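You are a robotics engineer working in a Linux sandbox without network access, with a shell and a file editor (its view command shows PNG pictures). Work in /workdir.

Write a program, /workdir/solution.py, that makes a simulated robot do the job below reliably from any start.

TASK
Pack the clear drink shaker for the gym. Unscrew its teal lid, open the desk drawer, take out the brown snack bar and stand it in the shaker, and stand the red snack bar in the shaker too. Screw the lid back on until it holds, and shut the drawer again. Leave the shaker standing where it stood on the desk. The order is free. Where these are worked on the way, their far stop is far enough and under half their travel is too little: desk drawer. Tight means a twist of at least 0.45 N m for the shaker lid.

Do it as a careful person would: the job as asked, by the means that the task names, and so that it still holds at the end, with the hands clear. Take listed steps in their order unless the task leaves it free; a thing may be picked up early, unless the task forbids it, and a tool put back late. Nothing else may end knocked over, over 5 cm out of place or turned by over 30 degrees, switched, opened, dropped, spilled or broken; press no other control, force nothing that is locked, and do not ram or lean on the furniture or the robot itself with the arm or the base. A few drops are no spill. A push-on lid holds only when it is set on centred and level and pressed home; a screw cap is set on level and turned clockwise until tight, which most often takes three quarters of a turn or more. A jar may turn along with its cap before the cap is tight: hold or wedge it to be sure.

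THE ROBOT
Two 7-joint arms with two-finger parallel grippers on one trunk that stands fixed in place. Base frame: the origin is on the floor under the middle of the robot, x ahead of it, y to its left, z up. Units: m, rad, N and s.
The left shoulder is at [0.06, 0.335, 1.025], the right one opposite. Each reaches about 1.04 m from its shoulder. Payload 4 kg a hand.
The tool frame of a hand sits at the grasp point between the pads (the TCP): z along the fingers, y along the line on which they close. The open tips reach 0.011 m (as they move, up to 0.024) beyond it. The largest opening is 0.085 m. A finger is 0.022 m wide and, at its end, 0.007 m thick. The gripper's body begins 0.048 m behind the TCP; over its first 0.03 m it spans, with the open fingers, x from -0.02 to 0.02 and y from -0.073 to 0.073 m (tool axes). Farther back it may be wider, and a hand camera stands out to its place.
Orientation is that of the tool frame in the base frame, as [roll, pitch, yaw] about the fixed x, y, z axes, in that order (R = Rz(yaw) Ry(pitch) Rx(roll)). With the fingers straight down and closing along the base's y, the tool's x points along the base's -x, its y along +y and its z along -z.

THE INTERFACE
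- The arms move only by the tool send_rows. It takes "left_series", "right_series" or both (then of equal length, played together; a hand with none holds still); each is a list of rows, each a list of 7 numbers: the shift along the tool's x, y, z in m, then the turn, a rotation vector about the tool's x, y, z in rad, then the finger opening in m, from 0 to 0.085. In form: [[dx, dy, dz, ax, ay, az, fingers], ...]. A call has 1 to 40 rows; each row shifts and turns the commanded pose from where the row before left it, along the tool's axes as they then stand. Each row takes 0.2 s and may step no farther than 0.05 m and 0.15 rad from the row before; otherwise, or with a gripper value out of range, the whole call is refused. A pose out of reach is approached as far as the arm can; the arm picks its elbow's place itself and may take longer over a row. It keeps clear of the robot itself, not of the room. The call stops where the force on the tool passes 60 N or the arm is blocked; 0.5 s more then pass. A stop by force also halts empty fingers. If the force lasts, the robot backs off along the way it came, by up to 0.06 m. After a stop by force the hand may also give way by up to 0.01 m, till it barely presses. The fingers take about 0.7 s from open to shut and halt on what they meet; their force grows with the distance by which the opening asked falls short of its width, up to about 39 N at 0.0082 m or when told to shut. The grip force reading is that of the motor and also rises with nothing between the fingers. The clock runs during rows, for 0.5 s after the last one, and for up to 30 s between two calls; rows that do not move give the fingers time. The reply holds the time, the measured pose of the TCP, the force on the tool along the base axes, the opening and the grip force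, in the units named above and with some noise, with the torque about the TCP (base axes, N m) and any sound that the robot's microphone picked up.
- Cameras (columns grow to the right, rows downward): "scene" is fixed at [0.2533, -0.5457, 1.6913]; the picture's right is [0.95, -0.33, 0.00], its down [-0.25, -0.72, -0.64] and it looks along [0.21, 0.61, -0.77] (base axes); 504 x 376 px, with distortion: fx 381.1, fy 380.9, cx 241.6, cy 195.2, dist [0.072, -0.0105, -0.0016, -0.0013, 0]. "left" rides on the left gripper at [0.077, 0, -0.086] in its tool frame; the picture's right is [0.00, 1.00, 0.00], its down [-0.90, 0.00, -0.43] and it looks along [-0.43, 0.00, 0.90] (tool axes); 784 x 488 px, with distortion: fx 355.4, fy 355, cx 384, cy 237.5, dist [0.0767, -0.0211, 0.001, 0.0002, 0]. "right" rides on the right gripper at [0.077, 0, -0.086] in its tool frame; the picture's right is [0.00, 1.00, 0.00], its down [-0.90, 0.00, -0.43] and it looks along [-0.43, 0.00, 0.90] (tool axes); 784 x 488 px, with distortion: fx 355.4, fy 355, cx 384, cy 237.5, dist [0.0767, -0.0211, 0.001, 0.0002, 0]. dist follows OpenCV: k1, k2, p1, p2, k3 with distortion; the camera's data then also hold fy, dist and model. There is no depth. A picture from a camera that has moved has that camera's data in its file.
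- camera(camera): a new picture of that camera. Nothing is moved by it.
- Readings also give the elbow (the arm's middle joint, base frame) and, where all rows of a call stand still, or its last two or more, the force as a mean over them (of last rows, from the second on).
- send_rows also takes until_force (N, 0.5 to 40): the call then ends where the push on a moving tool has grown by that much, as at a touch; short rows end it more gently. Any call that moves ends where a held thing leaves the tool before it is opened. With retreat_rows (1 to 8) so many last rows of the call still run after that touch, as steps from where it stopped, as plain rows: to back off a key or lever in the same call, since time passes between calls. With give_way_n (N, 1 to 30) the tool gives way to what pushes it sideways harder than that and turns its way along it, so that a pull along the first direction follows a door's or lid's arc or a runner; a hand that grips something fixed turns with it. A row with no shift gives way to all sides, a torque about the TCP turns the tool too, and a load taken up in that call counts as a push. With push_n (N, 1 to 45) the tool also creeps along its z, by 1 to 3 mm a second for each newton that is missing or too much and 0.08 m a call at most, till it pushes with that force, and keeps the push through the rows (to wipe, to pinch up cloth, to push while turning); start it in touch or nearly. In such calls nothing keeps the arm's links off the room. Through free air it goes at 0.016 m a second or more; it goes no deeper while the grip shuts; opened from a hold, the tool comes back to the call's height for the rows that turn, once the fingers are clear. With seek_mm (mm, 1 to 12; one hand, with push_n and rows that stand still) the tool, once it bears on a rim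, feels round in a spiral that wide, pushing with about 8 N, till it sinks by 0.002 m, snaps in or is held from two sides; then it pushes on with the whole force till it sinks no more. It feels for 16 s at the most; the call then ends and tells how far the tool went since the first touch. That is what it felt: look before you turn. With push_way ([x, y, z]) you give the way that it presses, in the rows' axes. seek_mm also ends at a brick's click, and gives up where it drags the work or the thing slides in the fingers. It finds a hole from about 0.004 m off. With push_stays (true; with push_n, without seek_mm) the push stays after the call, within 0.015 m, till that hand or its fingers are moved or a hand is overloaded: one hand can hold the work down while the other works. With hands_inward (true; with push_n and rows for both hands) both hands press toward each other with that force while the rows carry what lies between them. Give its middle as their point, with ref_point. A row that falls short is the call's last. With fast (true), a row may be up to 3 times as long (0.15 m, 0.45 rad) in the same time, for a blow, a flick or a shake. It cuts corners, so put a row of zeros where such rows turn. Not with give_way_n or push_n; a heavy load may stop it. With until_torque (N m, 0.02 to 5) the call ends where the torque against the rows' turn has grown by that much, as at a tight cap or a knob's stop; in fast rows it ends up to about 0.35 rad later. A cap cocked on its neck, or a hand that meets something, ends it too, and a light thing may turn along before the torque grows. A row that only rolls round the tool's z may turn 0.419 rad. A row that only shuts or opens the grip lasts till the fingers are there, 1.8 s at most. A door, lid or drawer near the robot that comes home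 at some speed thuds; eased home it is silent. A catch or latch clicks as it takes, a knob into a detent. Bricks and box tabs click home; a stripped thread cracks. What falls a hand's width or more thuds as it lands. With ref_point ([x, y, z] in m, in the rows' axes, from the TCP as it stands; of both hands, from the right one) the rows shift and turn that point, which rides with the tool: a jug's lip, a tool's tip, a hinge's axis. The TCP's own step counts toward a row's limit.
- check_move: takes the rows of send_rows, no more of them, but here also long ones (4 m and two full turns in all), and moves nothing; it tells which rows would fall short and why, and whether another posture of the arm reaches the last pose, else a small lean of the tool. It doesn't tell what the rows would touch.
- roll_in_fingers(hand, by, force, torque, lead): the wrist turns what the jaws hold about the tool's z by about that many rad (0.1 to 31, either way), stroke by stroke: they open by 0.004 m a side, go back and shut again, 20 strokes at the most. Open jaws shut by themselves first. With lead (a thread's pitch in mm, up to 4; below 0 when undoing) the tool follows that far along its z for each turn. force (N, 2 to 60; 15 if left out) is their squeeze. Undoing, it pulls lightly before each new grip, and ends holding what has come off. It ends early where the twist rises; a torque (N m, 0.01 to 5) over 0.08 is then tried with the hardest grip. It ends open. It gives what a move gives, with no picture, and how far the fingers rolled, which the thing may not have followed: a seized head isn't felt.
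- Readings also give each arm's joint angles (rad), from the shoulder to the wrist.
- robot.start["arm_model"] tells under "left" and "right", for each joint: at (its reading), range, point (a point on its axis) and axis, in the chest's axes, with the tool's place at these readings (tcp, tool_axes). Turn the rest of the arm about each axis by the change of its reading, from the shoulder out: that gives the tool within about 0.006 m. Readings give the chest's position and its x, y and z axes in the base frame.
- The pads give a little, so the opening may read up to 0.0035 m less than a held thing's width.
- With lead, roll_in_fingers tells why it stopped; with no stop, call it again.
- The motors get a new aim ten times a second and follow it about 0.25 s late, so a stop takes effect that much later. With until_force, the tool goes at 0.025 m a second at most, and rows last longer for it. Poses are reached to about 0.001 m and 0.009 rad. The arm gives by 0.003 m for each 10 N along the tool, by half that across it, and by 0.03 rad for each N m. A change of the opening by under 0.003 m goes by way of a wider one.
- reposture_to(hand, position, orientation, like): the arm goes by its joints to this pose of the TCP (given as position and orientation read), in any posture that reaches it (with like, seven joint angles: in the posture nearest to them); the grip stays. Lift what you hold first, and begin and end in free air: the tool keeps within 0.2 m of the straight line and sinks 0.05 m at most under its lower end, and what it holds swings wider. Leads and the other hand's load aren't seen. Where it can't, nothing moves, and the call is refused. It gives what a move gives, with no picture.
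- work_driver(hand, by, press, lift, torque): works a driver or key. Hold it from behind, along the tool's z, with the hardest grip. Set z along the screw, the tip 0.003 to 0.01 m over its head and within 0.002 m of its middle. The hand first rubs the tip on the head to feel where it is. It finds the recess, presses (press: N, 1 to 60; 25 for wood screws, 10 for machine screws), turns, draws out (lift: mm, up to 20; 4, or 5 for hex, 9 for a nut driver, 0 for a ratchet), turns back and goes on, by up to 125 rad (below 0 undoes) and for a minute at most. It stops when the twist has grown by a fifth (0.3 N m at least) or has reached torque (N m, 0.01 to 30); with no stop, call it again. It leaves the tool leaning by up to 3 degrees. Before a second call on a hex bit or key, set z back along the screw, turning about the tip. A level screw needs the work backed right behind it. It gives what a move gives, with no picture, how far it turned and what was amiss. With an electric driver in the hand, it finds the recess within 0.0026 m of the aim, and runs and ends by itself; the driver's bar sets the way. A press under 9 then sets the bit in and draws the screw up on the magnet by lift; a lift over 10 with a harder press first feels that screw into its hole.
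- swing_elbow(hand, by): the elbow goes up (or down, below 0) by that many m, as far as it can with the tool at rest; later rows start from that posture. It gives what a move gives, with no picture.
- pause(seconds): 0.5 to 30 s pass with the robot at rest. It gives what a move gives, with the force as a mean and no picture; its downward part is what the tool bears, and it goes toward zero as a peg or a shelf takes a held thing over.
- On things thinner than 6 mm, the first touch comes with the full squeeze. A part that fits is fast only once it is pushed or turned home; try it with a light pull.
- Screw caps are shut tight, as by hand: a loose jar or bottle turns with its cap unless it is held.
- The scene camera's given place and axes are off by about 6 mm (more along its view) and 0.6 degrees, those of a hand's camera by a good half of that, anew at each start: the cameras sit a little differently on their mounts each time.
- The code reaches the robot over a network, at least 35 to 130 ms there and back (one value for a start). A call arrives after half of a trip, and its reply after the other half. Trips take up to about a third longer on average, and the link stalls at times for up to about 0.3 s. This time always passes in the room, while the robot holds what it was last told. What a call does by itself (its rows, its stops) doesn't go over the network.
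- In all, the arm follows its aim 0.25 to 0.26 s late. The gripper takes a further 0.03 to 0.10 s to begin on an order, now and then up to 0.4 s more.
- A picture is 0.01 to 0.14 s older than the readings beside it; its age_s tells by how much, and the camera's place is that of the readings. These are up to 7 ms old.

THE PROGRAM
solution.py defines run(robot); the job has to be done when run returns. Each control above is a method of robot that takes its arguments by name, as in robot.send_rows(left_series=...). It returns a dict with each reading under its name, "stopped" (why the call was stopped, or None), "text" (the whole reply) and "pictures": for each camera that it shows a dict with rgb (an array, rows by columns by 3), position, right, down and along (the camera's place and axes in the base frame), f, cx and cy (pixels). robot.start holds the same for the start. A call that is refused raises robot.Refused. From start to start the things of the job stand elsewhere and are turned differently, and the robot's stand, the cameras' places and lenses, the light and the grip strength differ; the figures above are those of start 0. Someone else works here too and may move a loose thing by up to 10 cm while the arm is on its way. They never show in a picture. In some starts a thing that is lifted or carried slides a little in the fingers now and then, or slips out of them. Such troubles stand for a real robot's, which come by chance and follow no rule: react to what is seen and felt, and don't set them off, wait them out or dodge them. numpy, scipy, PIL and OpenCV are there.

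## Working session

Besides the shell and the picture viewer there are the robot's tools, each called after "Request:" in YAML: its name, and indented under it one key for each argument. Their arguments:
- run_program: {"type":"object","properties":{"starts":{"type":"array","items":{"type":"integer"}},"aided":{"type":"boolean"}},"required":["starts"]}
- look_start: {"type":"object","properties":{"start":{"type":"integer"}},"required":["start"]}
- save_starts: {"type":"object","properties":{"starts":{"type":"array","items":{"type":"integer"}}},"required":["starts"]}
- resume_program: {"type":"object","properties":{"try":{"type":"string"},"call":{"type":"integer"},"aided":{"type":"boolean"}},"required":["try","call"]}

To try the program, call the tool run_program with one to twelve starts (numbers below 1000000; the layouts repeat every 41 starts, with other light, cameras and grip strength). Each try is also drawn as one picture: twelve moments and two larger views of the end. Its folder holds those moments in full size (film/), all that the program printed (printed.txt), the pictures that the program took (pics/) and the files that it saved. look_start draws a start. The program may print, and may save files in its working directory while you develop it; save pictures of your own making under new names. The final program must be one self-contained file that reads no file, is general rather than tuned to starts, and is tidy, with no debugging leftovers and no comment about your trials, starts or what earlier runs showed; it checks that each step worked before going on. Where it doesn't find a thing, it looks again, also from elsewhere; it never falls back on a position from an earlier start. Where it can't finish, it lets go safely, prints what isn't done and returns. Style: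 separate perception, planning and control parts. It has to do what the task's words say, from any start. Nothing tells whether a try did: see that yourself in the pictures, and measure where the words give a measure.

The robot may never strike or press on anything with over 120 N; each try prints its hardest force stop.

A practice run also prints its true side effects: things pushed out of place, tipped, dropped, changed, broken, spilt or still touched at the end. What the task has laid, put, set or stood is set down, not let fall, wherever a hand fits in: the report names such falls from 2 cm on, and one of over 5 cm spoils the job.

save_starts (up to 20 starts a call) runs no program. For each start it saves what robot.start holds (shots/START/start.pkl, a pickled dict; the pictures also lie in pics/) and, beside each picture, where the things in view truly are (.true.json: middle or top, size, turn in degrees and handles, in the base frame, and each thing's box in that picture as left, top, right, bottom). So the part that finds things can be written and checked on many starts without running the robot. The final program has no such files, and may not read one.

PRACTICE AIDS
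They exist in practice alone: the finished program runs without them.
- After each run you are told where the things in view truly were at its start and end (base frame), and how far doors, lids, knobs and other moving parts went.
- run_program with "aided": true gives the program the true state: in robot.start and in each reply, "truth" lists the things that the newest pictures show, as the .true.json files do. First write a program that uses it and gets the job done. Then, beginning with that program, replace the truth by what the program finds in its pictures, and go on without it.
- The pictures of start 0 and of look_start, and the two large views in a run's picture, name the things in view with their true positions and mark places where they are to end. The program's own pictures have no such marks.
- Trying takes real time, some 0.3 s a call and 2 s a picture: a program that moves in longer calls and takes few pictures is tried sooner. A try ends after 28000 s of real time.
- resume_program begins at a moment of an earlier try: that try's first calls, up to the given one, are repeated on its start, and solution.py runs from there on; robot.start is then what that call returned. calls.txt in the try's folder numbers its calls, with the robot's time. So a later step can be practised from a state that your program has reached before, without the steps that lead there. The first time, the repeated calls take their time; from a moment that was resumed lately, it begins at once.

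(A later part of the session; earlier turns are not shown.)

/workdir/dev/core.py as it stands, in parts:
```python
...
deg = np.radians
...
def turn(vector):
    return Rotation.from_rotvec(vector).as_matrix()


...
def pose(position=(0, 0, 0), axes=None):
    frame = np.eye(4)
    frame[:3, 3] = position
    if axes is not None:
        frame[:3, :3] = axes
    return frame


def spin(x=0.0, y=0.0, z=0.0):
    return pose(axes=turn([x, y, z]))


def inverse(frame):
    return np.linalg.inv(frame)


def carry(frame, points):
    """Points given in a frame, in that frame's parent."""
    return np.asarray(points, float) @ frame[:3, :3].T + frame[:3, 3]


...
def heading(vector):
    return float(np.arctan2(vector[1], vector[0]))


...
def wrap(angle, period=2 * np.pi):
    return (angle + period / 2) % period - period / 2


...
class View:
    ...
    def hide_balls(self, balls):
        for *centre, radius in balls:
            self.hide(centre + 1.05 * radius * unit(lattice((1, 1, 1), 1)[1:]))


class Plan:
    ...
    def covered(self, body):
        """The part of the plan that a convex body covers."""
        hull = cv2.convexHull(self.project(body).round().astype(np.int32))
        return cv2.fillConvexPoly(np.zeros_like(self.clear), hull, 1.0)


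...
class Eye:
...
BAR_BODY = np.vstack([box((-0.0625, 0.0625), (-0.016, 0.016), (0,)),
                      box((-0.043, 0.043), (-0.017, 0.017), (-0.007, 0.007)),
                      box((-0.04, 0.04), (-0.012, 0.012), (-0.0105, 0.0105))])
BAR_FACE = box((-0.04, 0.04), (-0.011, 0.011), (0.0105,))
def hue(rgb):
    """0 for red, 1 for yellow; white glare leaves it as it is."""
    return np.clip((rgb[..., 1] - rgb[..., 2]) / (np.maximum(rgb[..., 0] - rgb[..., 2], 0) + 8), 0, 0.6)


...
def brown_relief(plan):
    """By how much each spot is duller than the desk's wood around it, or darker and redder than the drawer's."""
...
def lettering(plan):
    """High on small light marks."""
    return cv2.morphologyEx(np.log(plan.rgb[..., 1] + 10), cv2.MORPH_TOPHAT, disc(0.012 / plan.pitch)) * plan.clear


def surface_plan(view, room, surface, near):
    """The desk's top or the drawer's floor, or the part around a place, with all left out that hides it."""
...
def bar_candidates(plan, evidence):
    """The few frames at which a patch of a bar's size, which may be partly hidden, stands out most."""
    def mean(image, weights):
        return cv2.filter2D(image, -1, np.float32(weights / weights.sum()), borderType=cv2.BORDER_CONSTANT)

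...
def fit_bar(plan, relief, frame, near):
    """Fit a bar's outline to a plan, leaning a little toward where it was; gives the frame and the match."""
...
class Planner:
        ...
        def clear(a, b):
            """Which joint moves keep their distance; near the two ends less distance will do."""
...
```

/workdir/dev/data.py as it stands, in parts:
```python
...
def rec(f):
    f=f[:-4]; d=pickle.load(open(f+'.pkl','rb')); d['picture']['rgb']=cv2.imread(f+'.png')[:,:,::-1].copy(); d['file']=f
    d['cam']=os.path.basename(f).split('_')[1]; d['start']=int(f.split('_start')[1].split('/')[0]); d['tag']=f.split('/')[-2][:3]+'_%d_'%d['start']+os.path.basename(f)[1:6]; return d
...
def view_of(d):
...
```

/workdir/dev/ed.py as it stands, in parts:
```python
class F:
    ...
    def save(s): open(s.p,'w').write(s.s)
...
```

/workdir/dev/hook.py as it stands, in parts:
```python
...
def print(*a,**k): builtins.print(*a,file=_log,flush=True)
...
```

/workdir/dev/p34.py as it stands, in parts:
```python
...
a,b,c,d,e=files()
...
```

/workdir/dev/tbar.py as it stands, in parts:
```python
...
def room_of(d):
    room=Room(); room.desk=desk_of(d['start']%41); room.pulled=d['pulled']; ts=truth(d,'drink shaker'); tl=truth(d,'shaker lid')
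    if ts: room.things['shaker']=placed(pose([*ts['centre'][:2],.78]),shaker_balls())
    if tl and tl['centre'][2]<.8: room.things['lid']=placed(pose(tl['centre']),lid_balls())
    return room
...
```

```bash
cd /workdir && cat dev/tcover.py | cut -c1-220; cat dev/fake.py | cut -c1-200 | head -70
```

```text
from fake import *
import sys,time
def chain(j,bar,name='brown bar'):
    out=[]
    for k in range(5):
        j.note_bar(name,bar); surface=DRAWER_FLOOR if bar[2,3]<.75 else DESK_TOP
        for skews,opening in (((0,),0.058),((18,-18,34,-34),0.08)):
            grips=bar_grips(j.room,bar,surface,skews,opening)
            routes=[[backed(g,0.13 if bar[2,3]<.75 else .08),backed(g,0.06),g] for _,g,_ in grips]
            ch=best_route(j.arms,routes,[p for *_,p in grips],opening,(name,),0.003)
            if ch: return out+['grip%d %s %.1f'%(len(skews),ch[0].hand[0],grips[ch[1]][2])]
        for m,(i,s) in itertools.product((-.001,-.008),enumerate(drag_shifts(j.room,name,bar)[:8])):
            r,p=drag_routes(j.room.desk,bar,s); ch=best_route(j.arms,r,p,0.0,(name,),m)
            if ch: break
        else: return out+['FAIL']
        out.append('drag%d#%d%s t%.0f'%(m*1000,i,(1000*s@j.room.desk[:3,:2]).round().astype(int),np.degrees(np.arccos(-r[ch[1]][1][2,2])))); bar=shifted(bar,s)
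    return out+['FAIL5']
def pen(j,u): return carry(j.room.desk,[(u-j.room.pulled+t*.985,-.139+t*.174,.6565) for t in np.linspace(-.07,.07,20)])
def book(j): return carry(j.room.desk,[(u-j.room.pulled,v,.6565) for u in np.linspace(-.095,.115,20) for v in (.066,.1,.14,.18,.216)])
if sys.argv[1]=='known':
  for L,b,pu in ((30,(.155,-.052,81),.026),(30,(.2,-.098,83),.026),(10,(.129,-.188,-126),-.02),(33,(-.1,-.133,-80),.095),(20,(.069,-.134,90),-.046),(20,(.176,-.145,103),-.046),(39,(.191,-.216,71),0),(34,(.201,-.189,88),0
    j=job_of(L); j.room.pulled={10:.2216,20:.2436}.get(L,.3); j.room.clutter=np.vstack([pen(j,pu),book(j)]); t=time.time()
    print(L,b,chain(j,bar_at(j,*b)),'%.0f s'%(time.time()-t),flush=True)
else:
  rng=np.random.default_rng(int(sys.argv[1]))
  for n in range(int(sys.argv[2])):
    L=rng.integers(40); j=job_of(L); j.room.pulled={10:.2216,20:.2436}.get(L,.3); j.room.clutter=book(j)
    while True:
        b=(round(rng.uniform(-.115,.21),3),round(rng.uniform(-.28,.04),3),rng.integers(180)); B=bar_at(j,*b)
        P=carry(inverse(j.room.desk)@B,BAR_BODY); u=P[:,0]+j.room.pulled
        if u.min()>-.129 and u.max()<.23 and P[:,1].min()>-.297 and P[:,1].max()<.06 and (abs(b[0]-.03)>.09 or b[1]<-.22): break
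    t=time.time(); print(L,b[0],b[1],b[2],chain(j,B),'%.0f s'%(time.time()-t),flush=True)
import pickle,numpy as np
from core import *
import wire
np.set_printoptions(precision=3,suppress=True,linewidth=200)
class FakeRobot:
    Refused=RuntimeError
    def __init__(s,n): s.start=pickle.load(open(f'/workdir/shots/{n}/start.pkl','rb'))
def fake_travel(self,q):
    t=self.chain.frames(q[None])[0][0]; self.command=t
    self.readings[self.hand+'_joint angles']=q; self.readings[self.hand+'_position']=t[:3,3]; self.readings[self.hand+'_orientation']=Rotation.from_matrix(t[:3,:3]).as_euler('xyz')
def job_of(layout):
    Arm.travel=fake_travel
    j=Job(FakeRobot(layout)); j.room.desk=wire.desk_of(layout); j.room.surveyed=True; j.room.pulled=drawer_reach(j.room.desk)
    j.park(*j.arms); return j
def bar_at(j,u,v,yaw): return j.room.desk@pose([u-j.room.pulled,v,DRAWER_FLOOR+BAR_THICK/2])@spin(z=deg(yaw))
```

```bash
cd /workdir && sed -n '/== uncap/,/== pack red/p' runs/042_start118/log.txt | cut -c1-150; grep -B6 "fell short" runs/042_start114/log.txt | cut -c1-170; sed -n '/^15[0-9] /,/^21[0-9] /p' runs/042_start111/log.txt | grep -v "find_shaker\|hand_over" | cut -c1-130; python - <<'EOF'
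import cv2,numpy as np,glob
fs=[glob.glob('runs/042_start111/v%d_*.png'%n)[0] for n in (277,288,165,182)]
ims=[cv2.resize(cv2.imread(f),None,fx=.8,fy=.8,interpolation=cv2.INTER_AREA) for f in fs]
cv2.imwrite('pics/m.png',np.vstack([np.hstack(ims[:2]),np.hstack(ims[2:])]))
EOF
```

```text
== uncap call 45 t 105.6
51   see find_shaker take_shaker/close_in (1.5 -0.1 0.0) [ 0.99  0.91 -0.  ] 
53   see find_shaker take_shaker/close_in (-0.7 -0.1 0.0) [0.98 0.8  0.  ] 
56   see shaker_in_fingers take_shaker/grip_shaker (0.1 0.5 0.0) [1.   0.82] True
57 l take_shaker/grip_shaker (826.3 151.7 855.3) F [-0.1  0.1 -0.3] Mz 0.01 w 79.3 
58    held l shaker (0.1 0.2 -0.2) tilt 0 take_shaker/grip_shaker F [ 0.1 -0.6 -0.2] [ 0.5 -0.5 -0.2]
63   see shaker_in_fingers present/watch_shaker (-1.5 1.3 -1.5) [1.   0.84] True
64    held l shaker (1.6 0.4 1.9) tilt 0 uncap/unscrew F [ 0.5 -0.8 -0.5] [-0.5 -0.1 -0.4]
66 r unscrew/grip_lid (582.9 -143.1 994.1) F [-1.6  0.6  0. ] Mz -0.00 w 74.7 
71 r unscrew/grip_lid (583.9 -143.7 996.3) F [ 1.1 -1.5  1.1] Mz 0.02 w 75.6 
74 r uncap/unscrew (584.3 -144.0 999.0) F [ 1.4 -1.4  1.1] Mz -0.02 w 75.6 row 6 (right): F
81 r lift_lid/grip_lid (581.0 -142.4 1000.1) F [-0.8 -3.1 -0.3] Mz -0.10 w 74.8 
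82 r uncap/lift_lid (583.6 -141.6 1020.1) F [ 0.6 -0.7 10.2] Mz -0.08 w 74.8 row 6 (right): F
82    held r lid (2.7 -0.5 -1.2) tilt 2 uncap/lift_lid F [ 0.6 -0.7 10.2] [ -0.4  -0.1 -10.1]
82    SLID l shaker (7.2 -0.4 1.3) tilt 2 uncap/lift_lid F [ -0.4  -0.1 -10.1] [ 0.6 -0.7 10.2]
Trouble: the lid is still caught on the neck.
88   see shaker_in_fingers return_shaker/watch_shaker (-0.1 -0.1 -0.7) [1.   0.81] False
89    held l shaker (-2.7 0.4 -0.0) tilt 3 let_go/return_shaker F [-0.3  0.4 -1.8] [-0.7  0.5  0.7]
91 l let_go/return_shaker (828.3 151.0 854.7) F [-0.4  0.8  0.8] Mz -0.00 w 78.7 row 7 (left): F
104   see find_shaker take_shaker/close_in (-2.7 0.2 0.0) [1.   0.82 0.  ] 
106   see find_shaker take_shaker/close_in (-1.9 0.3 0.0) [1.   0.63 0.  ] 
109   see shaker_in_fingers take_shaker/grip_shaker (0.2 0.3 -0.4) [1.   0.75] True
111 l take_shaker/grip_shaker (835.6 150.4 855.9) F [ 0.4  0.2 -0.6] Mz -0.04 w 78.2 
112    held l shaker (-0.3 0.5 -0.1) tilt 0 take_shaker/grip_shaker F [-0.2 -0.3 -1.2] [ 0.3  0.  -0.5]
113    SLID l shaker (-3.3 -0.1 -2.0) tilt 1 uncap/present F [ 0.1 -0.7 -0.6] [-0.5 -0.1  0. ]
116   see shaker_in_fingers present/watch_shaker (-0.2 0.4 -0.8) [1.   0.72] True
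117    held l shaker (0.8 0.1 0.3) tilt 1 uncap/unscrew F [-0.5 -0.1 -0.8] [-0.3 -0.2 -0.1]
119 r unscrew/grip_lid (576.3 -138.6 989.6) F [-0.9  0.   0.1] Mz 0.11 w 75.8 
121    SLID l shaker (1.8 -0.2 2.6) tilt 3 uncap/unscrew F [-0.2 -0.8 -0.6] [-0.7 -0.1  0.6]
124 r unscrew/grip_lid (576.6 -138.0 993.1) F [-2.5  2.5  3.4] Mz 0.02 w 74.8 
125    SLID l shaker (2.9 -0.2 -1.0) tilt 1 uncap/unscrew F [-1.1 -2.4 -2.9] [1.5 2.7 1.2]
127 r uncap/unscrew (577.0 -138.6 993.3) F [ 0.8 -0.1  2. ] Mz 0.05 w 74.6 row 6 (right): F
134 r lift_lid/grip_lid (574.5 -138.5 994.6) F [-0.4  0.3  0.8] Mz -0.00 w 75.7 
135    held r lid (1.0 -0.3 -2.9) tilt 1 uncap/lift_lid F [-0.5  0.3 -0.2] [-0.2 -0.7 -0.6]
141   see shaker_in_fingers return_shaker/watch_shaker (-0.2 -0.6 0.1) [1.   1.39] False
142    held l shaker (-4.3 0.2 -2.1) tilt 1 let_go/return_shaker F [-0.6  0.  -1.1] [ 1.  -0.7  0. ]
144 l let_go/return_shaker (830.8 152.6 862.5) F [ 0.7 -0.6 -0.5] Mz -0.01 w 78.2 row 5 (left): F
145   see shaker_in_fingers return_shaker/watch_shaker (-0.9 0.2 -0.8) [1.   1.16] False
146 l let_go/return_shaker (830.8 152.6 862.5) F [ 0.1  0.3 -0.3] Mz -0.01 w 78.2 row 2 (left): F
146    held l shaker (0.8 -0.3 0.8) tilt 1 let_go/return_shaker F [ 0.1  0.3 -0.3] [0.  0.6 0.1]
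157 r let_go/put_down (791.4 -246.7 799.2) F [-0.3  0.3  0. ] Mz -0.01 w 75.1 row 15 (right): F
== pack red bar call 161 t 365.3
   HOVER lid-shaker (3.0 2.0 104.0) tilt 1 2 lid err (0.4 -1.4)
313 l put_lid_on/seat_lid (742.3 281.1 990.7) F [-0.3 -0.2  1.4] Mz -0.03 w 75.3 row 10 (left): F
314 l put_lid_on/seat_lid (741.8 281.2 988.7) F [-0.7 -0.6  2.4] Mz -0.05 w 75.3 
315 l put_lid_on/seat_lid (740.6 280.9 972.4) F [ 0.3 -0.2  2.3] Mz -0.03 w 75.3 row 4 (left): it sank and bears again, or is held from two sides; the 
316   see shaker_in_fingers seat_lid/watch_shaker (-0.1 0.1 -0.2) [1.   1.29] True
317    held r shaker (-0.2 0.1 -0.3) tilt 2 cap/put_lid_on F [ 0.1  0.  -2.3] [-0.3 -0.3  0.8]
Trouble: the right hand fell short of its goal.
150    held r shaker (-38.4 -0.2 8.0) tilt 0 take_shaker/grip_shaker F [ 0.1  0.2 -1. ] [ 0.1 -0.1 -0.4]
156    SLID l red bar (2.5 -1.9 0.3) tilt 148 pack/present F [ 0.5  0.1 -0.7] [-0.6  0.3 -1.3]
157   see shaker_in_fingers present/watch_shaker (0.1 0.9 1.0) [1.   0.88] False
158    held r shaker (-0.5 -0.5 -0.0) tilt 58 pack/present F [-0.3 -0.3 -0.7] [ 0.2  0.1 -0.8]
161   see shaker_in_fingers return_shaker/watch_shaker (0.4 -0.0 1.3) [1.   0.86] False
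162    held r shaker (-5.7 -0.0 -3.3) tilt 3 present/return_shaker F [-0.5 -1.1 -1.8] [ 0.2  0.  -0.7]
164 r present/return_shaker (864.1 127.4 900.4) F [-0.1  0.   0.5] Mz -0.01 w 79.1 row 5 (right): F
165   see shaker_in_fingers return_shaker/watch_shaker (4.8 4.7 -1.6) ERR [1.   0.56] False
166 r present/return_shaker (864.2 126.1 900.4) F [0.1 0.  1.2] Mz 0.06 w 79.1 row 3 (right): F
166    held r shaker (2.4 0.3 -6.4) tilt 3 present/return_shaker F [0.1 0.  1.2] [-0.3  0.  -0.3]
177   see shaker_in_fingers take_shaker/grip_shaker (1.4 -0.2 1.1) [1.   1.56] False
178 r take_shaker/grip_shaker (862.3 126.4 855.1) F [-0.7  0.1 -0.1] Mz -0.01 w 79.0 
179    held r shaker (-24.0 0.2 1.5) tilt 11 take_shaker/grip_shaker F [ 0.1 -0.7 -1.4] [ 0.  -0.4 -0.2]
181    SLID l red bar (2.2 -1.5 3.9) tilt 148 pack/present F [ 1.1 -0.2 -0.4] [-0.5  0.6 -1.6]
182   see shaker_in_fingers present/watch_shaker (7.8 -15.9 -9.3) ERR [0.73 0.25] False
183    held r shaker (19.7 -0.4 3.7) tilt 58 pack/present F [-0.8  0.2 -1.3] [ 0.8 -0.7 -0.9]
184    SLID r shaker (14.0 -0.6 0.6) tilt 9 present/return_shaker F [-0.4  0.4 -0.5] [ 0.6  0.2 -0.2]
185   see shaker_in_fingers return_shaker/watch_shaker (-4.1 -4.7 2.2) ERR [0.8  0.36] False
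186    held r shaker (-2.2 -0.2 6.6) tilt 4 present/return_shaker F [ 0.4  0.8 -1.5] [ 0.3  0.2 -0.7]
188 r present/return_shaker (878.5 136.7 886.2) F [ 0.7 -0.9  0.6] Mz -0.01 w 79.0 row 6 (right): F
189   see shaker_in_fingers return_shaker/watch_shaker (-0.5 -0.9 1.0) [0.78 0.5 ] False
190 r present/return_shaker (878.4 136.5 886.2) F [0.  0.9 0.8] Mz 0.02 w 79.0 row 3 (right): F
190    held r shaker (-0.9 -0.4 1.2) tilt 4 present/return_shaker F [0.  0.9 0.8] [ 0.3 -0.5 -0.5]
201   see shaker_in_fingers take_shaker/grip_shaker (0.8 0.4 1.0) [1.   1.58] False
202 r take_shaker/grip_shaker (880.7 137.6 856.8) F [ 0.2 -0.2  0.4] Mz -0.02 w 78.9 
203    held r shaker (-0.1 -0.2 -0.5) tilt 0 take_shaker/grip_shaker F [ 0.1 -0.4 -1.2] [-0.6 -1.2 -0.8]
205    SLID l red bar (1.1 -3.4 13.1) tilt 144 pack/present F [-0.1  0.4 -0.7] [-0.9 -0.2 -1. ]
207   see shaker_in_fingers present/watch_shaker (0.1 0.6 0.2) [1.   1.26] False
208    held r shaker (-1.0 -0.5 -0.4) tilt 58 pack F [-0.2  0.4 -0.4] [ 0.2  1.1 -0.6]
209   see fin [0.59 0.04 0.07] (2.1 1.3 -12.9)
210    held l red bar (-2.6 -1.2 12.9) tilt 149 pack F [ 0.4 -0.4 -1.8] [ 0.3 -0.5 -0.4]
```

View /workdir/pics/m.png

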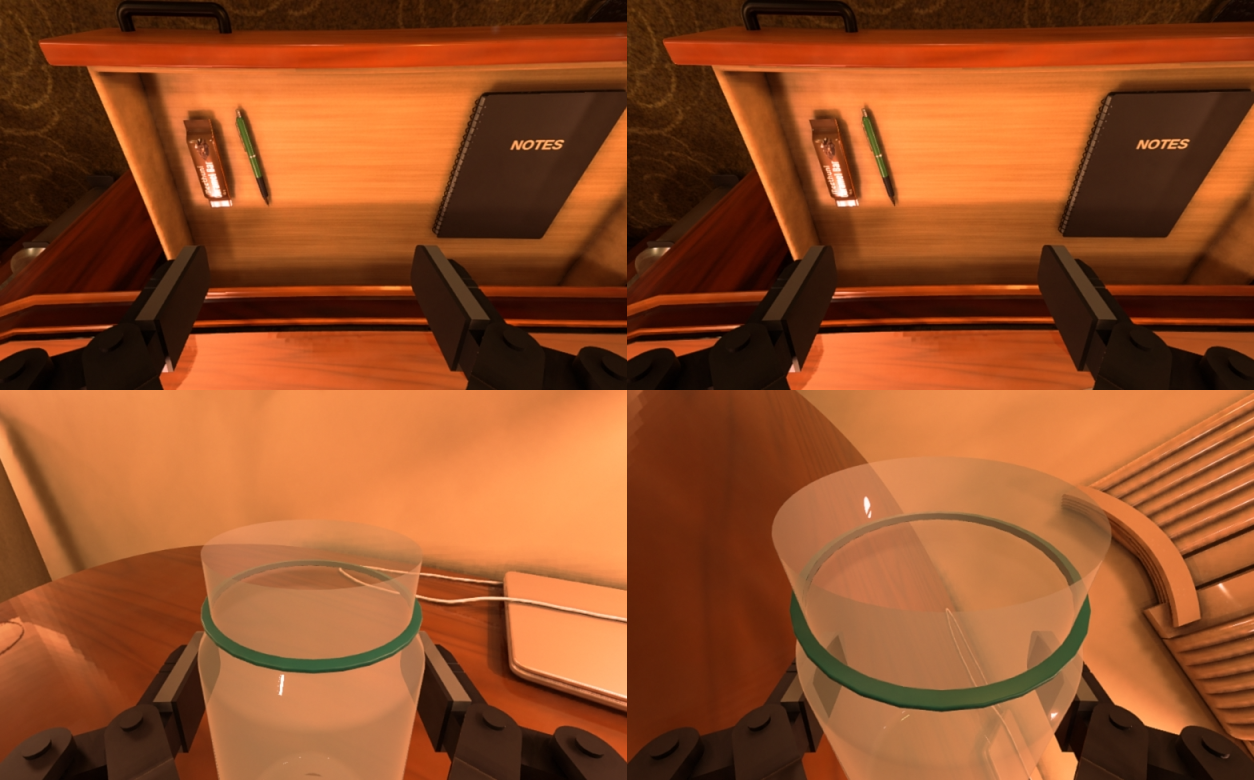

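```bash
cd /workdir && sed -n '/^def find_lid/,/^def find_clutter/p' src/b_see.py; cat dev/e30.py | cut -c1-200; grep thud runs/042_start114/log.txt | cut -c1-150
```

```text
def find_lid(views, desk, near=None):
    """The frame of the lid lying on the desk, or None."""
    score, view, frame = likeliest(views, lid_likeness, desk, DESK_TOP, near)
    frame, match = fit_outline(view, frame, body_match, LID_BODY, (0.001, 0.001, 0, 0, 0, 0), 9)
    LOG["lid"] = score, match
    return pose(frame[:3, 3]) if score > 0.4 and match > 0.3 else None


# ---------------------------------------------------------------- the bars

BAR_BODY = np.vstack([box((-0.0625, 0.0625), (-0.016, 0.016), (0,)),
                      box((-0.043, 0.043), (-0.017, 0.017), (-0.007, 0.007)),
                      box((-0.04, 0.04), (-0.012, 0.012), (-0.0105, 0.0105))])
BAR_FACE = box((-0.04, 0.04), (-0.011, 0.011), (0.0105,))


def hue(rgb):
    """0 for red, 1 for yellow; white glare leaves it as it is."""
    return np.clip((rgb[..., 1] - rgb[..., 2]) / (np.maximum(rgb[..., 0] - rgb[..., 2], 0) + 8), 0, 0.6)


def red_relief(plan):
    """From 0 on the wood to 1 on the red wrapper, its lettering wiped out."""
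    hues = hue(plan.rgb)
    wood = min(0.33, np.median(hues[plan.clear > 0]))
    red = np.clip(1.4 - 1.5 * hues / wood, 0, 1) * np.clip(woodiness(plan.rgb) / 30 - 1, 0, 1)
    return cv2.morphologyEx(red, cv2.MORPH_CLOSE, disc(0.01 / plan.pitch)) * plan.clear


def brown_relief(plan):
    """By how much each spot is duller than the desk's wood around it, or darker and redder than the drawer's."""
    if plan.frame[2, 3] > DESK_TOP:
        tone = 4 * (plan.rgb[..., 1] + 5) / (plan.rgb[..., 0] + 10)
    else:
        tone = -np.log(plan.rgb[..., 1] + 10) - 2 * hue(plan.rgb)
    tone = cv2.morphologyEx(tone, cv2.MORPH_CLOSE, disc(0.007 / plan.pitch))
    coarse = cv2.blur(np.where(plan.clear > 0, tone, tone.max()), (3, 3))[::3, ::3]
    ground = cv2.morphologyEx(coarse, cv2.MORPH_OPEN, disc(0.03 / plan.pitch))
    return (tone - cv2.resize(ground, None, fx=3, fy=3)[:len(tone), :tone.shape[1]]).clip(0) * plan.clear


def lettering(plan):
    """High on small light marks."""
    return cv2.morphologyEx(np.log(plan.rgb[..., 1] + 10), cv2.MORPH_TOPHAT, disc(0.012 / plan.pitch)) * plan.clear


def surface_plan(view, room, surface, near):
    """The desk's top or the drawer's floor, or the part around a place, with all left out that hides it."""
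    front = DRAWER_FRONT + DRAWER_WALL - room.pulled
    low, high = ((-0.17, -0.7), (0.43, 0.6)) if surface == DESK_TOP else ((front, -DRAWER_HALF), (0.05, DRAWER_HALF))
    if near is not None:
        middle = carry(inverse(room.desk), near[:3, 3])[:2]
        low, high = middle - 0.2, middle + 0.2
    plan = Plan(view, shifted(room.desk, (surface + BAR_THICK / 2) * UP), low, high, 0.0015)
    if surface == DESK_TOP:
        lamp = np.vstack([ring(0.12, z) + [*LAMP, 0] for z in (DESK_TOP, DESK_TOP + 0.02)])
        plan.clear *= plan.covered(carry(room.desk, DESK_OUTLINE * [0.96, 0.99, 1]))
        plan.clear *= 1 - plan.covered(carry(room.desk, lamp))
        plan.clear *= 1 - cv2.dilate(plan.covered(carry(room.desk, LAPTOP)), disc(0.03 / plan.pitch))
        for name in room.things.keys() & {"shaker", "lid"}:
            plan.clear *= 1 - plan.covered((room.things[name][:, None, :3] + room.things[name][:, None, 3:] * 1.1
                                            * unit(lattice((1, 1, 1), 1)[1:])).reshape(-1, 3))
    else:
        for height in (surface + BAR_THICK / 2, DRAWER_RIM):
            x, y = plan.crossings(height)
            plan.clear *= (x > front + 0.003) & (np.abs(y) < DRAWER_HALF - 0.003) & (x < DRAWER_BACK - room.pulled)
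        for height in (DESK_LIP[1] + 0.002, DESK_TOP):
            plan.clear *= plan.crossings(height)[0] < DESK_LIP[0] - 0.002
    return plan


def bar_candidates(plan, evidence):
    """The few frames at which a patch of a bar's size, which may be partly hidden, stands out most."""
    def mean(image, weights):
        return cv2.filter2D(image, -1, np.float32(weights / weights.sum()), borderType=cv2.BORDER_CONSTANT)

    evidence, clear = (cv2.blur(image, (3, 3))[::2, ::2] for image in (evidence, plan.clear))
    pitch = 2 * plan.pitch
    x, y = np.meshgrid(*[pitch * np.arange(-32, 33)] * 2)
    yaws, scores = deg(np.arange(0, 180, 10)), []
    for yaw in yaws:
        along, across = np.abs(x * np.cos(yaw) + y * np.sin(yaw)), np.abs(y * np.cos(yaw) - x * np.sin(yaw))
        inside = (along < 0.056) & (across < 0.016)
        beside = (along < 0.056) & (across > 0.026) & (across < 0.042)
        beyond = (along > 0.07) & (along < 0.09) & (across < 0.02)
        scores.append(mean(evidence, inside) / np.maximum(mean(clear, inside), 0.7)
                      - mean(evidence, beside / beside.sum() + beyond / beyond.sum()))
    best, turned = np.max(scores, axis=0), np.argmax(scores, axis=0)
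    for _ in range(3):
        row, column = np.unravel_index(best.argmax(), best.shape)
        place = pose(plan.spots[2 * row, 2 * column]) @ spin(z=yaws[turned[row, column]])
        if best[row, column] > 0.15:
            yield best[row, column], plan.frame @ place
        cv2.circle(best, (int(column), int(row)), int(0.05 / pitch), 0.0, -1)


def fit_bar(plan, relief, frame, near):
    """Fit a bar's outline to a plan, leaning a little toward where it was; gives the frame and the match."""
    def familiar(frames):
        apart = np.inf if near is None else np.linalg.norm(frames[:, :2, 3] - near[:2, 3], axis=1)
        return 0.06 * np.exp(-(apart / 0.012) ** 2)

    for reach, step, count in ((2.5, 0.002, 6), (1.3, 0.001, 2)):
        along, across = (inverse(plan.frame) @ frame)[:2, :2].T
        edges = Edges.silhouette(plan, frame, BAR_BODY)
        sides = edges.facing([across, -across, along, -along])
        match = edges.strict_match(relief, reach, 0.15 * reach, sides, (1, 1, 0.4, 0.4))
        frame = settle(frame, lambda frames: match(frames) + familiar(frames),
                       (1.5 * step, step, 0, 0, 0, 15 * step), count)
    return frame, match(frame[None])[0]


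def find_bar(views, room, name, surface, near=None, lenient=False):
    """The frame of the red or the brown bar lying on a surface, or None; its x keeps close to that of near."""
    red = name == "red bar"
    options = []
    for view in views:
        plan = surface_plan(view, room, surface, near)
        if plan.clear.sum() * plan.pitch ** 2 < 0.01:
            continue
        relief, letters = (red_relief if red else brown_relief)(plan), lettering(plan)
        evidence = 0.6 * np.tanh(relief / 0.5) + 0.5 * np.tanh(cv2.blur(letters, (5, 5)) / 0.15)
        for likeness, frame in bar_candidates(plan, evidence):
            frame, match = fit_bar(plan, relief, frame, near)
            face, whole = (plan.covered(carry(frame, body)) * plan.clear > 0 for body in (BAR_FACE, 0.8 * BAR_BODY))
            if face.sum() < 100 or any(gap(frame, decoy)[0] < 0.03 for decoy in room.decoys):
                continue
            if (np.percentile(hue(plan.rgb[whole]), 30) < 0.2) == red:
                options.append((2 * likeness + match + 3 * min(letters[face].mean(), 0.2), frame))
    LOG["bar"] = options
    score, frame = max(options, key=lambda option: option[0], default=(0, None))
    if score < (1.2 if red else 2.0) - 0.4 * lenient:
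        return None
    return frame @ spin(z=np.pi) if near is not None and frame[:3, 0] @ near[:3, 0] < 0 else frame


def find_clutter(views, room, bar):
from tbar import *
ims=[]
for tag in sys.argv[1:]:
    r,k,n=tag.split('_'); d=rec(glob.glob(f'/workdir/runs/{r}_start{k}/v{n}_*.png')[0]); v=view_of(d); v.hide_balls(d['other']); room=room_of(d)
    t=min([t for t in d['truth'] if t['name']=='snack bar'],key=lambda t:np.linalg.norm(t['centre']-d['tool'][:3,3])); sf=.646 if t['centre'][2]<.7 else .78
    name='brown bar' if 'red bar' in d['packed'] else 'red bar'; T=pose(t['centre'],turn([0,0,deg(t['yaw'])]))
    b=find_bar([v],room,name,sf,T,True); b=T if b is None else b; p=surface_plan(v,room,sf,T); rel=(red_relief if name[0]=='r' else brown_relief)(p)
    im=(p.rgb*(.5+.5*p.clear[...,None])).astype(np.uint8).copy(); im=np.hstack([im[60:210,60:210],np.dstack([rel*220]*3)[60:210,60:210].clip(0,255).astype(np.uint8)]); im=cv2.resize(im,None,fx=2,fy=2)
    for F,c in((T,(0,255,0)),(b,(0,255,255))):
        for o in(0,300):
            for q in cv2.convexHull((2*(p.project(carry(F,BAR_BODY))-60)+[o,0]).astype(np.int32))[:,0]: cv2.circle(im,tuple(q.tolist()),2,c,-1)
    raw=cv2.resize(d['picture']['rgb'],None,fx=300/488,fy=300/488); ims.append(np.hstack([raw,im])); print(tag,(inverse(T)@b)[:2,3]*1000)
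save(ims,1)
411 l shut_drawer/slide_drawer (698.3 -186.9 670.3) F [-1.9  1.6  3.9] Mz 0.09 w 12.0 row 30 (left): F heard: thud
```

```bash
cd /workdir && ./build && cd dev && cat > e32.py <<'EOF'
from tbar import *
import core
ims=[]
for tag in sys.argv[1:]:
    r,k,n=tag.split('_'); d=rec(glob.glob(f'/workdir/runs/{r}_start{k}/v{n}_*.png')[0]); v=view_of(d); v.hide_balls(d['other']); room=room_of(d)
    t=min([t for t in d['truth'] if t['name']=='snack bar'],key=lambda t:t['centre'][2]); T=pose(t['centre'],turn([0,0,deg(t['yaw'])]))
    plan=surface_plan(v,room,.646,None); relief,letters=brown_relief(plan),lettering(plan)
    evidence = 0.6 * np.tanh(relief / 0.5) + 0.5 * np.tanh(cv2.blur(letters, (5, 5)) / 0.15)
    for lk,F in bar_candidates(plan,evidence):
        G,m=fit_bar(plan,relief,F,None); face,whole=(plan.covered(carry(G,b))*plan.clear>0 for b in (BAR_FACE,.8*BAR_BODY))
        print(tag,'%.2f %.2f %.2f'%(lk,m,letters[face].mean()),((inverse(T)@F)[:2,3]*1000).round(),((inverse(T)@G)[:2,3]*1000).round(),'hue %.3f'%np.percentile(hue(plan.rgb[whole]),30))
    ims.append(np.hstack([(plan.rgb*(.5+.5*plan.clear[...,None])).astype(np.uint8),np.dstack([relief*220]*3).clip(0,255).astype(np.uint8)]))
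save(ims,2)
EOF
python e32.py 042_111_277 042_111_288; sed -n '/== cap/,/== shut/p' ../runs/042_start114/log.txt | cut -c1-140 | grep -v "find_\|grip_" | head -24
```

```text
042_111_277 0.50 0.83 0.17 [ 3. -5.] [ 9. -1.] hue 0.299
042_111_277 0.45 0.29 0.01 [  13. -321.] [  10. -327.] hue 0.296
042_111_277 0.43 0.26 0.05 [56. 28.] [67. 24.] hue 0.321
042_111_288 0.49 0.83 0.16 [ 3. -5.] [ 9. -1.] hue 0.299
042_111_288 0.44 0.29 0.01 [  16. -324.] [  11. -328.] hue 0.295
042_111_288 0.44 0.30 0.04 [56. 28.] [68. 35.] hue 0.323
== cap call 262 t 539.1
277    held l lid (1.1 -0.0 -2.0) tilt 0 put_lid_on/take_lid F [ 0.2  0.2 -0.1] [-0.2  0.1 -0.4]
296   see shaker_in_fingers present/watch_shaker (-0.4 0.2 -0.0) [1.   1.28] False
297    held r shaker (0.1 0.6 -0.3) tilt 0 put_lid_on/seat_lid F [ 1.1  0.  -3. ] [-0.5  0.6 -0.3]
298 l put_lid_on/seat_lid (739.3 281.7 1027.3) F [ 0.8 -0.1  0.2] Mz 0.02 w 75.3 
   HOVER lid-shaker (-2.0 2.0 106.0) tilt 0 0 lid err (0.8 -1.8)
299 l put_lid_on/seat_lid (740.4 281.5 1012.3) F [ 0.8 -0.3  1.6] Mz -0.03 w 75.3 row 10 (left): F
300 l put_lid_on/seat_lid (740.0 281.4 1010.6) F [0.  0.2 2.4] Mz -0.03 w 75.3 
301 l put_lid_on/seat_lid (740.4 281.3 1004.3) F [-0.1 -0.4  2.5] Mz -0.04 w 75.3 row 4 (left): it sank and bears again, or is held from two
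302   see shaker_in_fingers seat_lid/watch_shaker (0.4 -0.2 -0.2) [1.  1.3] False
303    held r shaker (0.7 -0.1 -0.4) tilt 0 put_lid_on/seat_lid F [ 0.3  0.3 -2.7] [ 0.  -0.9 -0.8]
305 l put_lid_on/seat_lid (738.7 279.3 1014.7) F [0.7 0.3 0.4] Mz 0.03 w 75.3 
   HOVER lid-shaker (-2.0 1.0 105.0) tilt 0 1 lid err (0.9 -2.2)
306 l put_lid_on/seat_lid (738.8 279.7 1001.5) F [ 0.2 -0.1  1.8] Mz 0.04 w 75.3 row 10 (left): F
307 l put_lid_on/seat_lid (738.3 279.7 1000.1) F [0.2 0.1 2.1] Mz 0.05 w 75.3 
308 l put_lid_on/seat_lid (737.8 280.6 994.1) F [ 0.  -0.5  2.6] Mz 0.05 w 75.3 row 4 (left): it sank and bears again, or is held from two s
309   see shaker_in_fingers seat_lid/watch_shaker (0.2 0.1 -0.1) [1.   1.27] False
310    held r shaker (0.5 0.1 0.2) tilt 1 put_lid_on/seat_lid F [-1.2  0.1 -2. ] [-0.3  0.4  0.1]
312 l put_lid_on/seat_lid (742.6 281.3 1004.1) F [-0.3 -0.4 -0.8] Mz -0.02 w 75.3 
   HOVER lid-shaker (3.0 2.0 104.0) tilt 1 2 lid err (0.4 -1.4)
313 l put_lid_on/seat_lid (742.3 281.1 990.7) F [-0.3 -0.2  1.4] Mz -0.03 w 75.3 row 10 (left): F
314 l put_lid_on/seat_lid (741.8 281.2 988.7) F [-0.7 -0.6  2.4] Mz -0.05 w 75.3 
315 l put_lid_on/seat_lid (740.6 280.9 972.4) F [ 0.3 -0.2  2.3] Mz -0.03 w 75.3 row 4 (left): it sank and bears again, or is held from two 
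316   see shaker_in_fingers seat_lid/watch_shaker (-0.1 0.1 -0.2) [1.   1.29] True
```

```bash
cd /workdir && sed -n '/^def lattice/,/^def find_desk/p' src/b_see.py | sed -n '1,140p' | grep -v '^$' | head -120; cat dev/tb2.py | cut -c1-240
```

```text
def lattice(steps, counts):
    """All moves of up to so many steps either way along each axis whose step is not zero; the first is no move."""
    counts = np.broadcast_to(counts, len(steps)) * np.not_equal(steps, 0)
    grids = np.meshgrid(*(sorted(range(-n, n + 1), key=abs) for n in counts), indexing="ij")
    return np.column_stack([grid.ravel() for grid in grids]) * np.array(steps)
def settle(frame, score, steps, counts=2):
    """Move a frame to where a score is highest: over a lattice of moves first, and on by ever smaller steps."""
    moves = lattice(steps, counts)
    for size in (1, 0.5, 0.5, 0.25, 0.25, 0.125):
        trials = nudged(frame, moves)
        frame = trials[score(trials).argmax()]
        moves = size * lattice(steps, 1)
    return frame
def carry_all(frames, points):
    return points @ np.swapaxes(frames[:, :3, :3], 1, 2) + frames[:, None, :3, 3]
class Edges:
    """Spots along straight edges of a thing, each with its outward direction in one view."""
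    def __init__(self, view, frame, starts, ends, spacing=5.0):
        def pixels(points):
            return view.project(carry(frame, points))
        counts = np.clip(np.linalg.norm(pixels(ends) - pixels(starts), axis=1) / spacing, 1, 40).astype(int)
        runs = np.repeat(ends - starts, counts, axis=0)
        shares = np.concatenate([(np.arange(count) + 0.5) / count for count in counts])
        self.points = np.repeat(starts, counts, axis=0) + runs * shares[:, None]
        self.normals = unit(pixels(self.points + 0.01 * runs) - pixels(self.points) + 1e-9)[:, ::-1] * [-1, 1]
        self.view = view
    @classmethod
    def around(cls, view, frame, corners):
        """The edges of a level polygon whose corners run anticlockwise."""
        return cls(view, frame, corners, np.roll(corners, -1, axis=0))
    @classmethod
    def silhouette(cls, view, frame, body):
        """The outline of a convex body."""
        pixels = view.project(carry(frame, body)).astype(np.float32)
        return cls.around(view, frame, body[cv2.convexHull(pixels, clockwise=True, returnPoints=False)[:, 0]])
    def contrast(self, image, frames, reach, ways=None):
        """For each frame and spot, how much higher the image is just inside than just outside; nan where hidden."""
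        pixels, ways = self.view.project(carry_all(frames, self.points)), self.normals if ways is None else ways
        inner, outer = pixels - reach * ways, pixels + reach * ways
        step = sample(image, inner) - sample(image, outer)
        if image.ndim == 3:
            step = np.linalg.norm(step, axis=-1)
        return np.where(sample(self.view.clear, inner) * sample(self.view.clear, outer) > 0.99, step, np.nan)
    def match(self, image, reach, scale):
        """A score for frames: how many of the spots show a contrast of about this scale."""
        return lambda frames: np.nansum(np.tanh(self.contrast(image, frames, reach).clip(0) / scale), axis=1)
    def facing(self, ways):
        """For each spot and each of some directions in the view, how far the spot belongs to that side."""
        return np.clip(self.normals @ unit(ways).T, 0, None) ** 8
    def strict_match(self, image, reach, scale, sides, weights):
        """A score from 0 to 1, for which an edge must run the right way and each side of the thing must show."""
        shares, ways = sides / (sides.sum(0) + 1e-9), (self.normals, self.normals[:, ::-1] * [-1, 1])
        def score(frames):
            across, along = (self.contrast(image, frames, reach, way) for way in ways)
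            shown = np.nan_to_num(np.tanh((across - np.abs(along)).clip(0) / scale), nan=0.3) @ shares
            return np.exp(np.average(np.log(shown + 0.1), axis=1, weights=weights)) - 0.1
        return score
def box(x, y, z):
    return np.array(list(itertools.product(x, y, z)))
def finger_bodies(width):
    """Convex bodies, in the tool frame, that cover the fingers and the palm."""
    inner, tip = width / 2 - 0.001, tip_reach(width) + 0.001
    pad = box((-0.012, 0.012), (inner, inner + 0.011), (tip - 0.04, tip))
    heel = box((-0.014, 0.016), (inner, inner + 0.021), (tip - 0.036,))
    back = np.vstack([heel, box((-0.008, 0.008), (inner + 0.016,), (tip - 0.006,))])
    link = np.vstack([heel, box((-0.02, 0.02), (0.008, 0.058 + 0.2 * width), (-0.06,))])
    palm = box((-0.02, 0.034), (0, 0.03), (-0.07, -0.058))
    return [body * [1, side, 1] for side in (1, -1) for body in (pad, back, link, palm)]
# Straight edges of a fully open finger's pad, in the tool frame: start and end of each.
PAD_EDGES = np.array([
    [(0.011, 0.0442, -0.026), (0.011, 0.0442, 0.006)], [(0.011, 0.0493, -0.026), (0.011, 0.0493, 0.006)],
    [(0.011, 0.0445, -0.0264), (0.011, 0.049, -0.0264)], [(0.011, 0.0435, 0.0079), (0.011, 0.0485, 0.0079)],
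    [(-0.011, 0.0427, -0.02), (-0.011, 0.0427, 0.005)], [(-0.006, 0.0425, 0.0108), (0.007, 0.0425, 0.0108)]])
class Eye:
    """A hand's camera, which learns how it sits on its mount from the finger pads in its pictures."""
    def __init__(self):
        self.correction, self.match = np.eye(4), 0.45
    def calibrate(self, picture, tool):
        view, ahead = View(picture), spin(y=CAMERA_PITCH)
        pads = carry(inverse(ahead), np.vstack([PAD_EDGES, PAD_EDGES * [1, -1, 1]]))
        edges = Edges(view, tool @ ahead, pads[:, 0], pads[:, 1], spacing=3.0)
        seen = settle(tool @ ahead, edges.match(view.rgb, 2.5, 60), (0.0013, 0.0012, 0.002, 0, 0, 0), 7)
        match = edges.match(view.rgb, 1.3, 60)
        seen = settle(seen, match, (0.0004, 0.0004, 0.0007, 0, 0, 0.004), 3)
        share = match(seen[None])[0] / len(edges.points)
        if share > self.match:
            self.correction, self.match = ahead @ inverse(seen) @ tool, share
    def view(self, picture, tool, width):
        if width > WIDE - 0.001 and self.match < 0.8:
            self.calibrate(picture, tool)
        view = View(picture, tool @ self.correction @ inverse(tool))
        for body in finger_bodies(width):
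            view.hide(carry(tool, body))
        return view
# ---------------------------------------------------------------- the desk
def woodiness(rgb):
    return rgb[..., 0] - rgb[..., 1]
def squared_up(views, desk):
    """The desk's frame, turned to fit the lines of its front edge, which is a little slanted."""
    turns, sharpness = deg(np.arange(-4, 4.01, 0.1)), []
    for yaw in turns:
        edge = shifted(desk @ pose([DESK_EDGE, -0.04, 0]) @ spin(z=yaw), DESK_TOP * UP)
        plans = [Plan(view, edge, (-0.07, -0.4), (0.03, 0.4), 0.002) for view in views]
        steps = [np.tanh(np.diff(np.log(plan.rgb[..., 0] + 10)) / 0.15) * plan.clear[:, 1:] * plan.clear[:, :-1]
                 for plan in plans]
        sharpness.append(sum(np.sum(step.mean(0) ** 2) for step in steps))
    return desk @ spin(z=turns[np.argmax(sharpness)] - FRONT_SLANT)
from tbar import *
# re-run find_bar on all saved views; prints error statistics
import multiprocessing as mp
def one(f):
    d=rec(f)
    if d['cam']=='scene' or not d['truth']: return None
    name='brown bar' if 'red bar' in d['packed'] else 'red bar'; sf=.646 if name[0]=='b' else .78
    if 'drawer_views' in f and sf>.7 or 'overview' in f and sf<.7 or sf<.7 and d['pulled']<.1: return None
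    t=truth(d,'snack bar',lambda t:abs(t['centre'][2]-sf-.0105)<.004); v=view_of(d); v.hide_balls(d['other']); room=room_of(d)
    T=t and pose(t['centre'],turn([0,0,deg(t['yaw'])])); close='close_in' in f
    if close and (t is None or np.linalg.norm(T[:3,3]-d['tool'][:3,3])>.19): return None
    rng=np.random.default_rng(int(d['tag'].split('_')[2])); near=T@pose([*rng.normal(0,.005,2),0])@spin(z=rng.normal(0,.07)) if close else None
    b=find_bar([v],room,name,sf,near,close); o=LOG["bar"]; vis=0
    if t: p=surface_plan(v,room,sf,near); c=p.covered(carry(T,BAR_BODY)); vis=(c*p.clear).sum()/max(1,c.sum())
    E=inverse(T)@b if t and b is not None else None
    e=[*(E[:2,3]*1000),np.degrees(wrap(heading(E[:3,0]),np.pi))] if E is not None else [np.nan]*3 if b is None else [999]*3
    return d['tag'],[name[0]=='b',close,vis,max([x[0] for x in o],default=0),*e]
if __name__=='__main__':
    cv2.setNumThreads(1)
    fs=[f for pat in('take_bar-close_in','drawer_views*','desk_views*') for f in files(pat,sys.argv[1] if len(sys.argv)>1 else '0[23]*')]
    R=[r for r in mp.Pool(2).map(one,fs,8) if r]; pickle.dump(R,open('/tmp/tb2.pkl','wb')); A=np.array([r[1] for r in R],float)
    for br in(0,1):
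        for cl in(0,1):
            k=(A[:,0]==br)&(A[:,1]==cl); m=A[k]; e=np.abs(m[:,4:]); lim=(13,7,9) if cl else (30,20,25); bad=(e>lim).any(1)
            print('brown' if br else 'red','close' if cl else 'far',len(m),'missed',int((np.isnan(e[:,0])&(m[:,2]>(.3 if cl else .6))).sum()),'of',int((m[:,2]>.6).sum()),'bad',bad.sum(),'p50',np.nanpercentile(e,50,axis=0).round(1),'p90',np.
            if len(sys.argv)>2:
                for i in np.flatnonzero(k)[bad][:int(sys.argv[2])]: print('   ',R[i][0],A[i,2:].round(1))
```

```bash
cd /workdir/dev && cat > e33.py <<'EOF'
from tbar import *
tag=sys.argv[1]
r,k,n=tag.split('_'); d=rec(glob.glob(f'/workdir/runs/{r}_start{k}/v{n}_*.png')[0]); v=view_of(d); v.hide_balls(d['other']); room=room_of(d)
t=min([t for t in d['truth'] if t['name']=='snack bar'],key=lambda t:t['centre'][2]); T=pose(t['centre'],turn([0,0,deg(t['yaw'])]))
plan=surface_plan(v,room,.646,None); relief=brown_relief(plan)
for y in (-.010,-.008,-.006,-.004,0,.004,.008):
    print(y,[ '%.2f'%fit_bar(plan,relief,T@pose([x,y,0])@spin(z=deg(a)),None)[1] for x in (-.005,.003) for a in (-13,-7,-3,3,7,13)])
EOF
python e33.py 042_111_288; grep -n "see find_bar" ../runs/042_start111/log.txt | sed -n '5,14p' | cut -c1-100; ls ../runs/042_start111 | grep -E '^v(27|28|29|30).*png'
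```

```text
-0.01 ['0.83', '0.83', '0.83', '0.83', '0.83', '0.83', '0.82', '0.83', '0.83', '0.83', '0.83', '0.82']
-0.008 ['0.83', '0.83', '0.83', '0.83', '0.83', '0.83', '0.83', '0.83', '0.83', '0.83', '0.83', '0.83']
-0.006 ['0.83', '0.83', '0.83', '0.83', '0.83', '0.83', '0.83', '0.83', '0.83', '0.83', '0.83', '0.83']
-0.004 ['0.82', '0.83', '0.83', '0.83', '0.83', '0.83', '0.83', '0.83', '0.83', '0.83', '0.83', '0.83']
0 ['0.83', '0.83', '0.83', '0.83', '0.83', '0.83', '0.82', '0.83', '0.83', '0.83', '0.83', '0.83']
0.004 ['0.83', '0.83', '0.83', '0.83', '0.83', '0.83', '0.83', '0.83', '0.83', '0.83', '0.83', '0.83']
0.008 ['0.83', '0.83', '0.83', '0.83', '0.83', '0.83', '0.82', '0.83', '0.83', '0.83', '0.83', '0.83']
82:231   see find_bar take_bar/locate_bar (-8.3 1.2 0.5) -1 deg [2.64 1.81] 
85:254   see find_bar take_bar/locate_bar (-9.4 0.3 0.5) -1 deg [2.31 1.45] 
87:266   see find_bar take_bar/locate_bar (-9.4 0.4 0.5) -1 deg [2.35 1.22] 
89:277   see find_bar take_bar/locate_bar (-9.4 0.5 0.5) -1 deg [2.35 1.41] 
91:288   see find_bar take_bar/locate_bar None [1.69 1.41] 
92:291   see find_bar take_bar/locate_bar None [1.84 1.6 ] 
93:294   see find_bar take_bar/locate_bar None [1.88 1.15] 
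94:296   see find_bar take_bar/locate_bar None [1.4  1.26] 
95:303   see find_bar take_bar/locate_bar None [1.47 1.29] 
96:307   see find_bar take_bar/locate_bar None [1.82 1.8 ] 
v277_right_drawer_views-view_from.png
v288_right_drawer_views-view_from.png
v291_right_drawer_views-view_from.png
v294_right_drawer_views-view_from.png
v296_right_drawer_views-view_from.png
v302_left_desk_views-overview.png
v303_right_desk_views-overview.png
v307_right_desk_views-view_from.png
```

```bash
cd /workdir/dev && cat > e33.py <<'EOF'
from tbar import *
import time
rng=np.random.default_rng(0)
for tag in sys.argv[1:]:
  r,k,n=tag.split('_'); d=rec(glob.glob(f'/workdir/runs/{r}_start{k}/v{n}_*.png')[0]); v=view_of(d); v.hide_balls(d['other']); room=room_of(d); D=room.desk
  t=min([t for t in d['truth'] if t['name']=='snack bar'],key=lambda t:t['centre'][2]); T=pose(t['centre'],turn([0,0,deg(t['yaw'])]))
  for i in range(8):
    room.desk=D@pose([*rng.normal(0,.002,2),0]); t0=time.time()
    plan=surface_plan(v,room,.646,None); relief,letters=brown_relief(plan),lettering(plan)
    evidence = 0.6 * np.tanh(relief / 0.5) + 0.5 * np.tanh(cv2.blur(letters, (5, 5)) / 0.15)
    o=[]
    for lk,F in bar_candidates(plan,evidence):
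        G,m=fit_bar(plan,relief,F,None); E=inverse(T)@F
        if np.linalg.norm(E[:2,3])<.07: o.append('%.2f %.2f %s %.0f'%(lk,m,(E[:2,3]*1000).round(),np.degrees(wrap(heading(E[:3,0]),np.pi))))
    print(tag,o,'%.1fs'%(time.time()-t0))
EOF
python e33.py 042_111_288 042_111_291
```

```text
042_111_288 ['0.50 0.83 [ 2. -5.] 7', '0.43 0.25 [55. 28.] 57'] 0.7s
042_111_288 ['0.49 0.83 [ 1. -5.] 7', '0.44 0.31 [57. 28.] 57'] 0.7s
042_111_288 ['0.50 0.83 [ 4. -6.] 7', '0.43 0.27 [57. 27.] 57'] 0.7s
042_111_288 ['0.50 0.84 [ 3. -4.] 7', '0.44 0.27 [56. 26.] 57'] 0.7s
042_111_288 ['0.50 0.83 [ 1. -6.] 7', '0.45 0.28 [27. 35.] -63'] 0.7s
042_111_288 ['0.49 0.82 [ 1. -5.] 7', '0.43 0.31 [57. 28.] 57'] 0.8s
042_111_288 ['0.50 0.83 [ 1. -5.] 7'] 0.7s
042_111_288 ['0.50 0.83 [ 2. -4.] 7'] 0.7s
042_111_291 ['0.51 0.64 [-8. -1.] -3', '0.45 0.35 [-42.  34.] 87'] 0.7s
042_111_291 ['0.51 0.63 [-10.  -1.] -3', '0.44 0.36 [-44.  34.] -83'] 0.7s
042_111_291 ['0.51 0.34 [13. 16.] -43', '0.46 0.37 [-34.  30.] 77'] 0.7s
042_111_291 ['0.51 0.63 [-8. -2.] -3', '0.46 0.37 [-42.  33.] 87'] 0.7s
042_111_291 ['0.51 0.62 [-8. -2.] -3', '0.46 0.37 [-42.  33.] 87'] 0.7s
042_111_291 ['0.51 0.61 [-8. -3.] -3', '0.47 0.37 [-39.  35.] 87'] 0.7s
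042_111_291 ['0.52 0.27 [25.  8.] -53', '0.50 0.52 [-23.  -1.] -3'] 0.7s
042_111_291 ['0.52 0.61 [-10.  -1.] -3', '0.44 0.36 [-41.  37.] 87'] 0.7s
```

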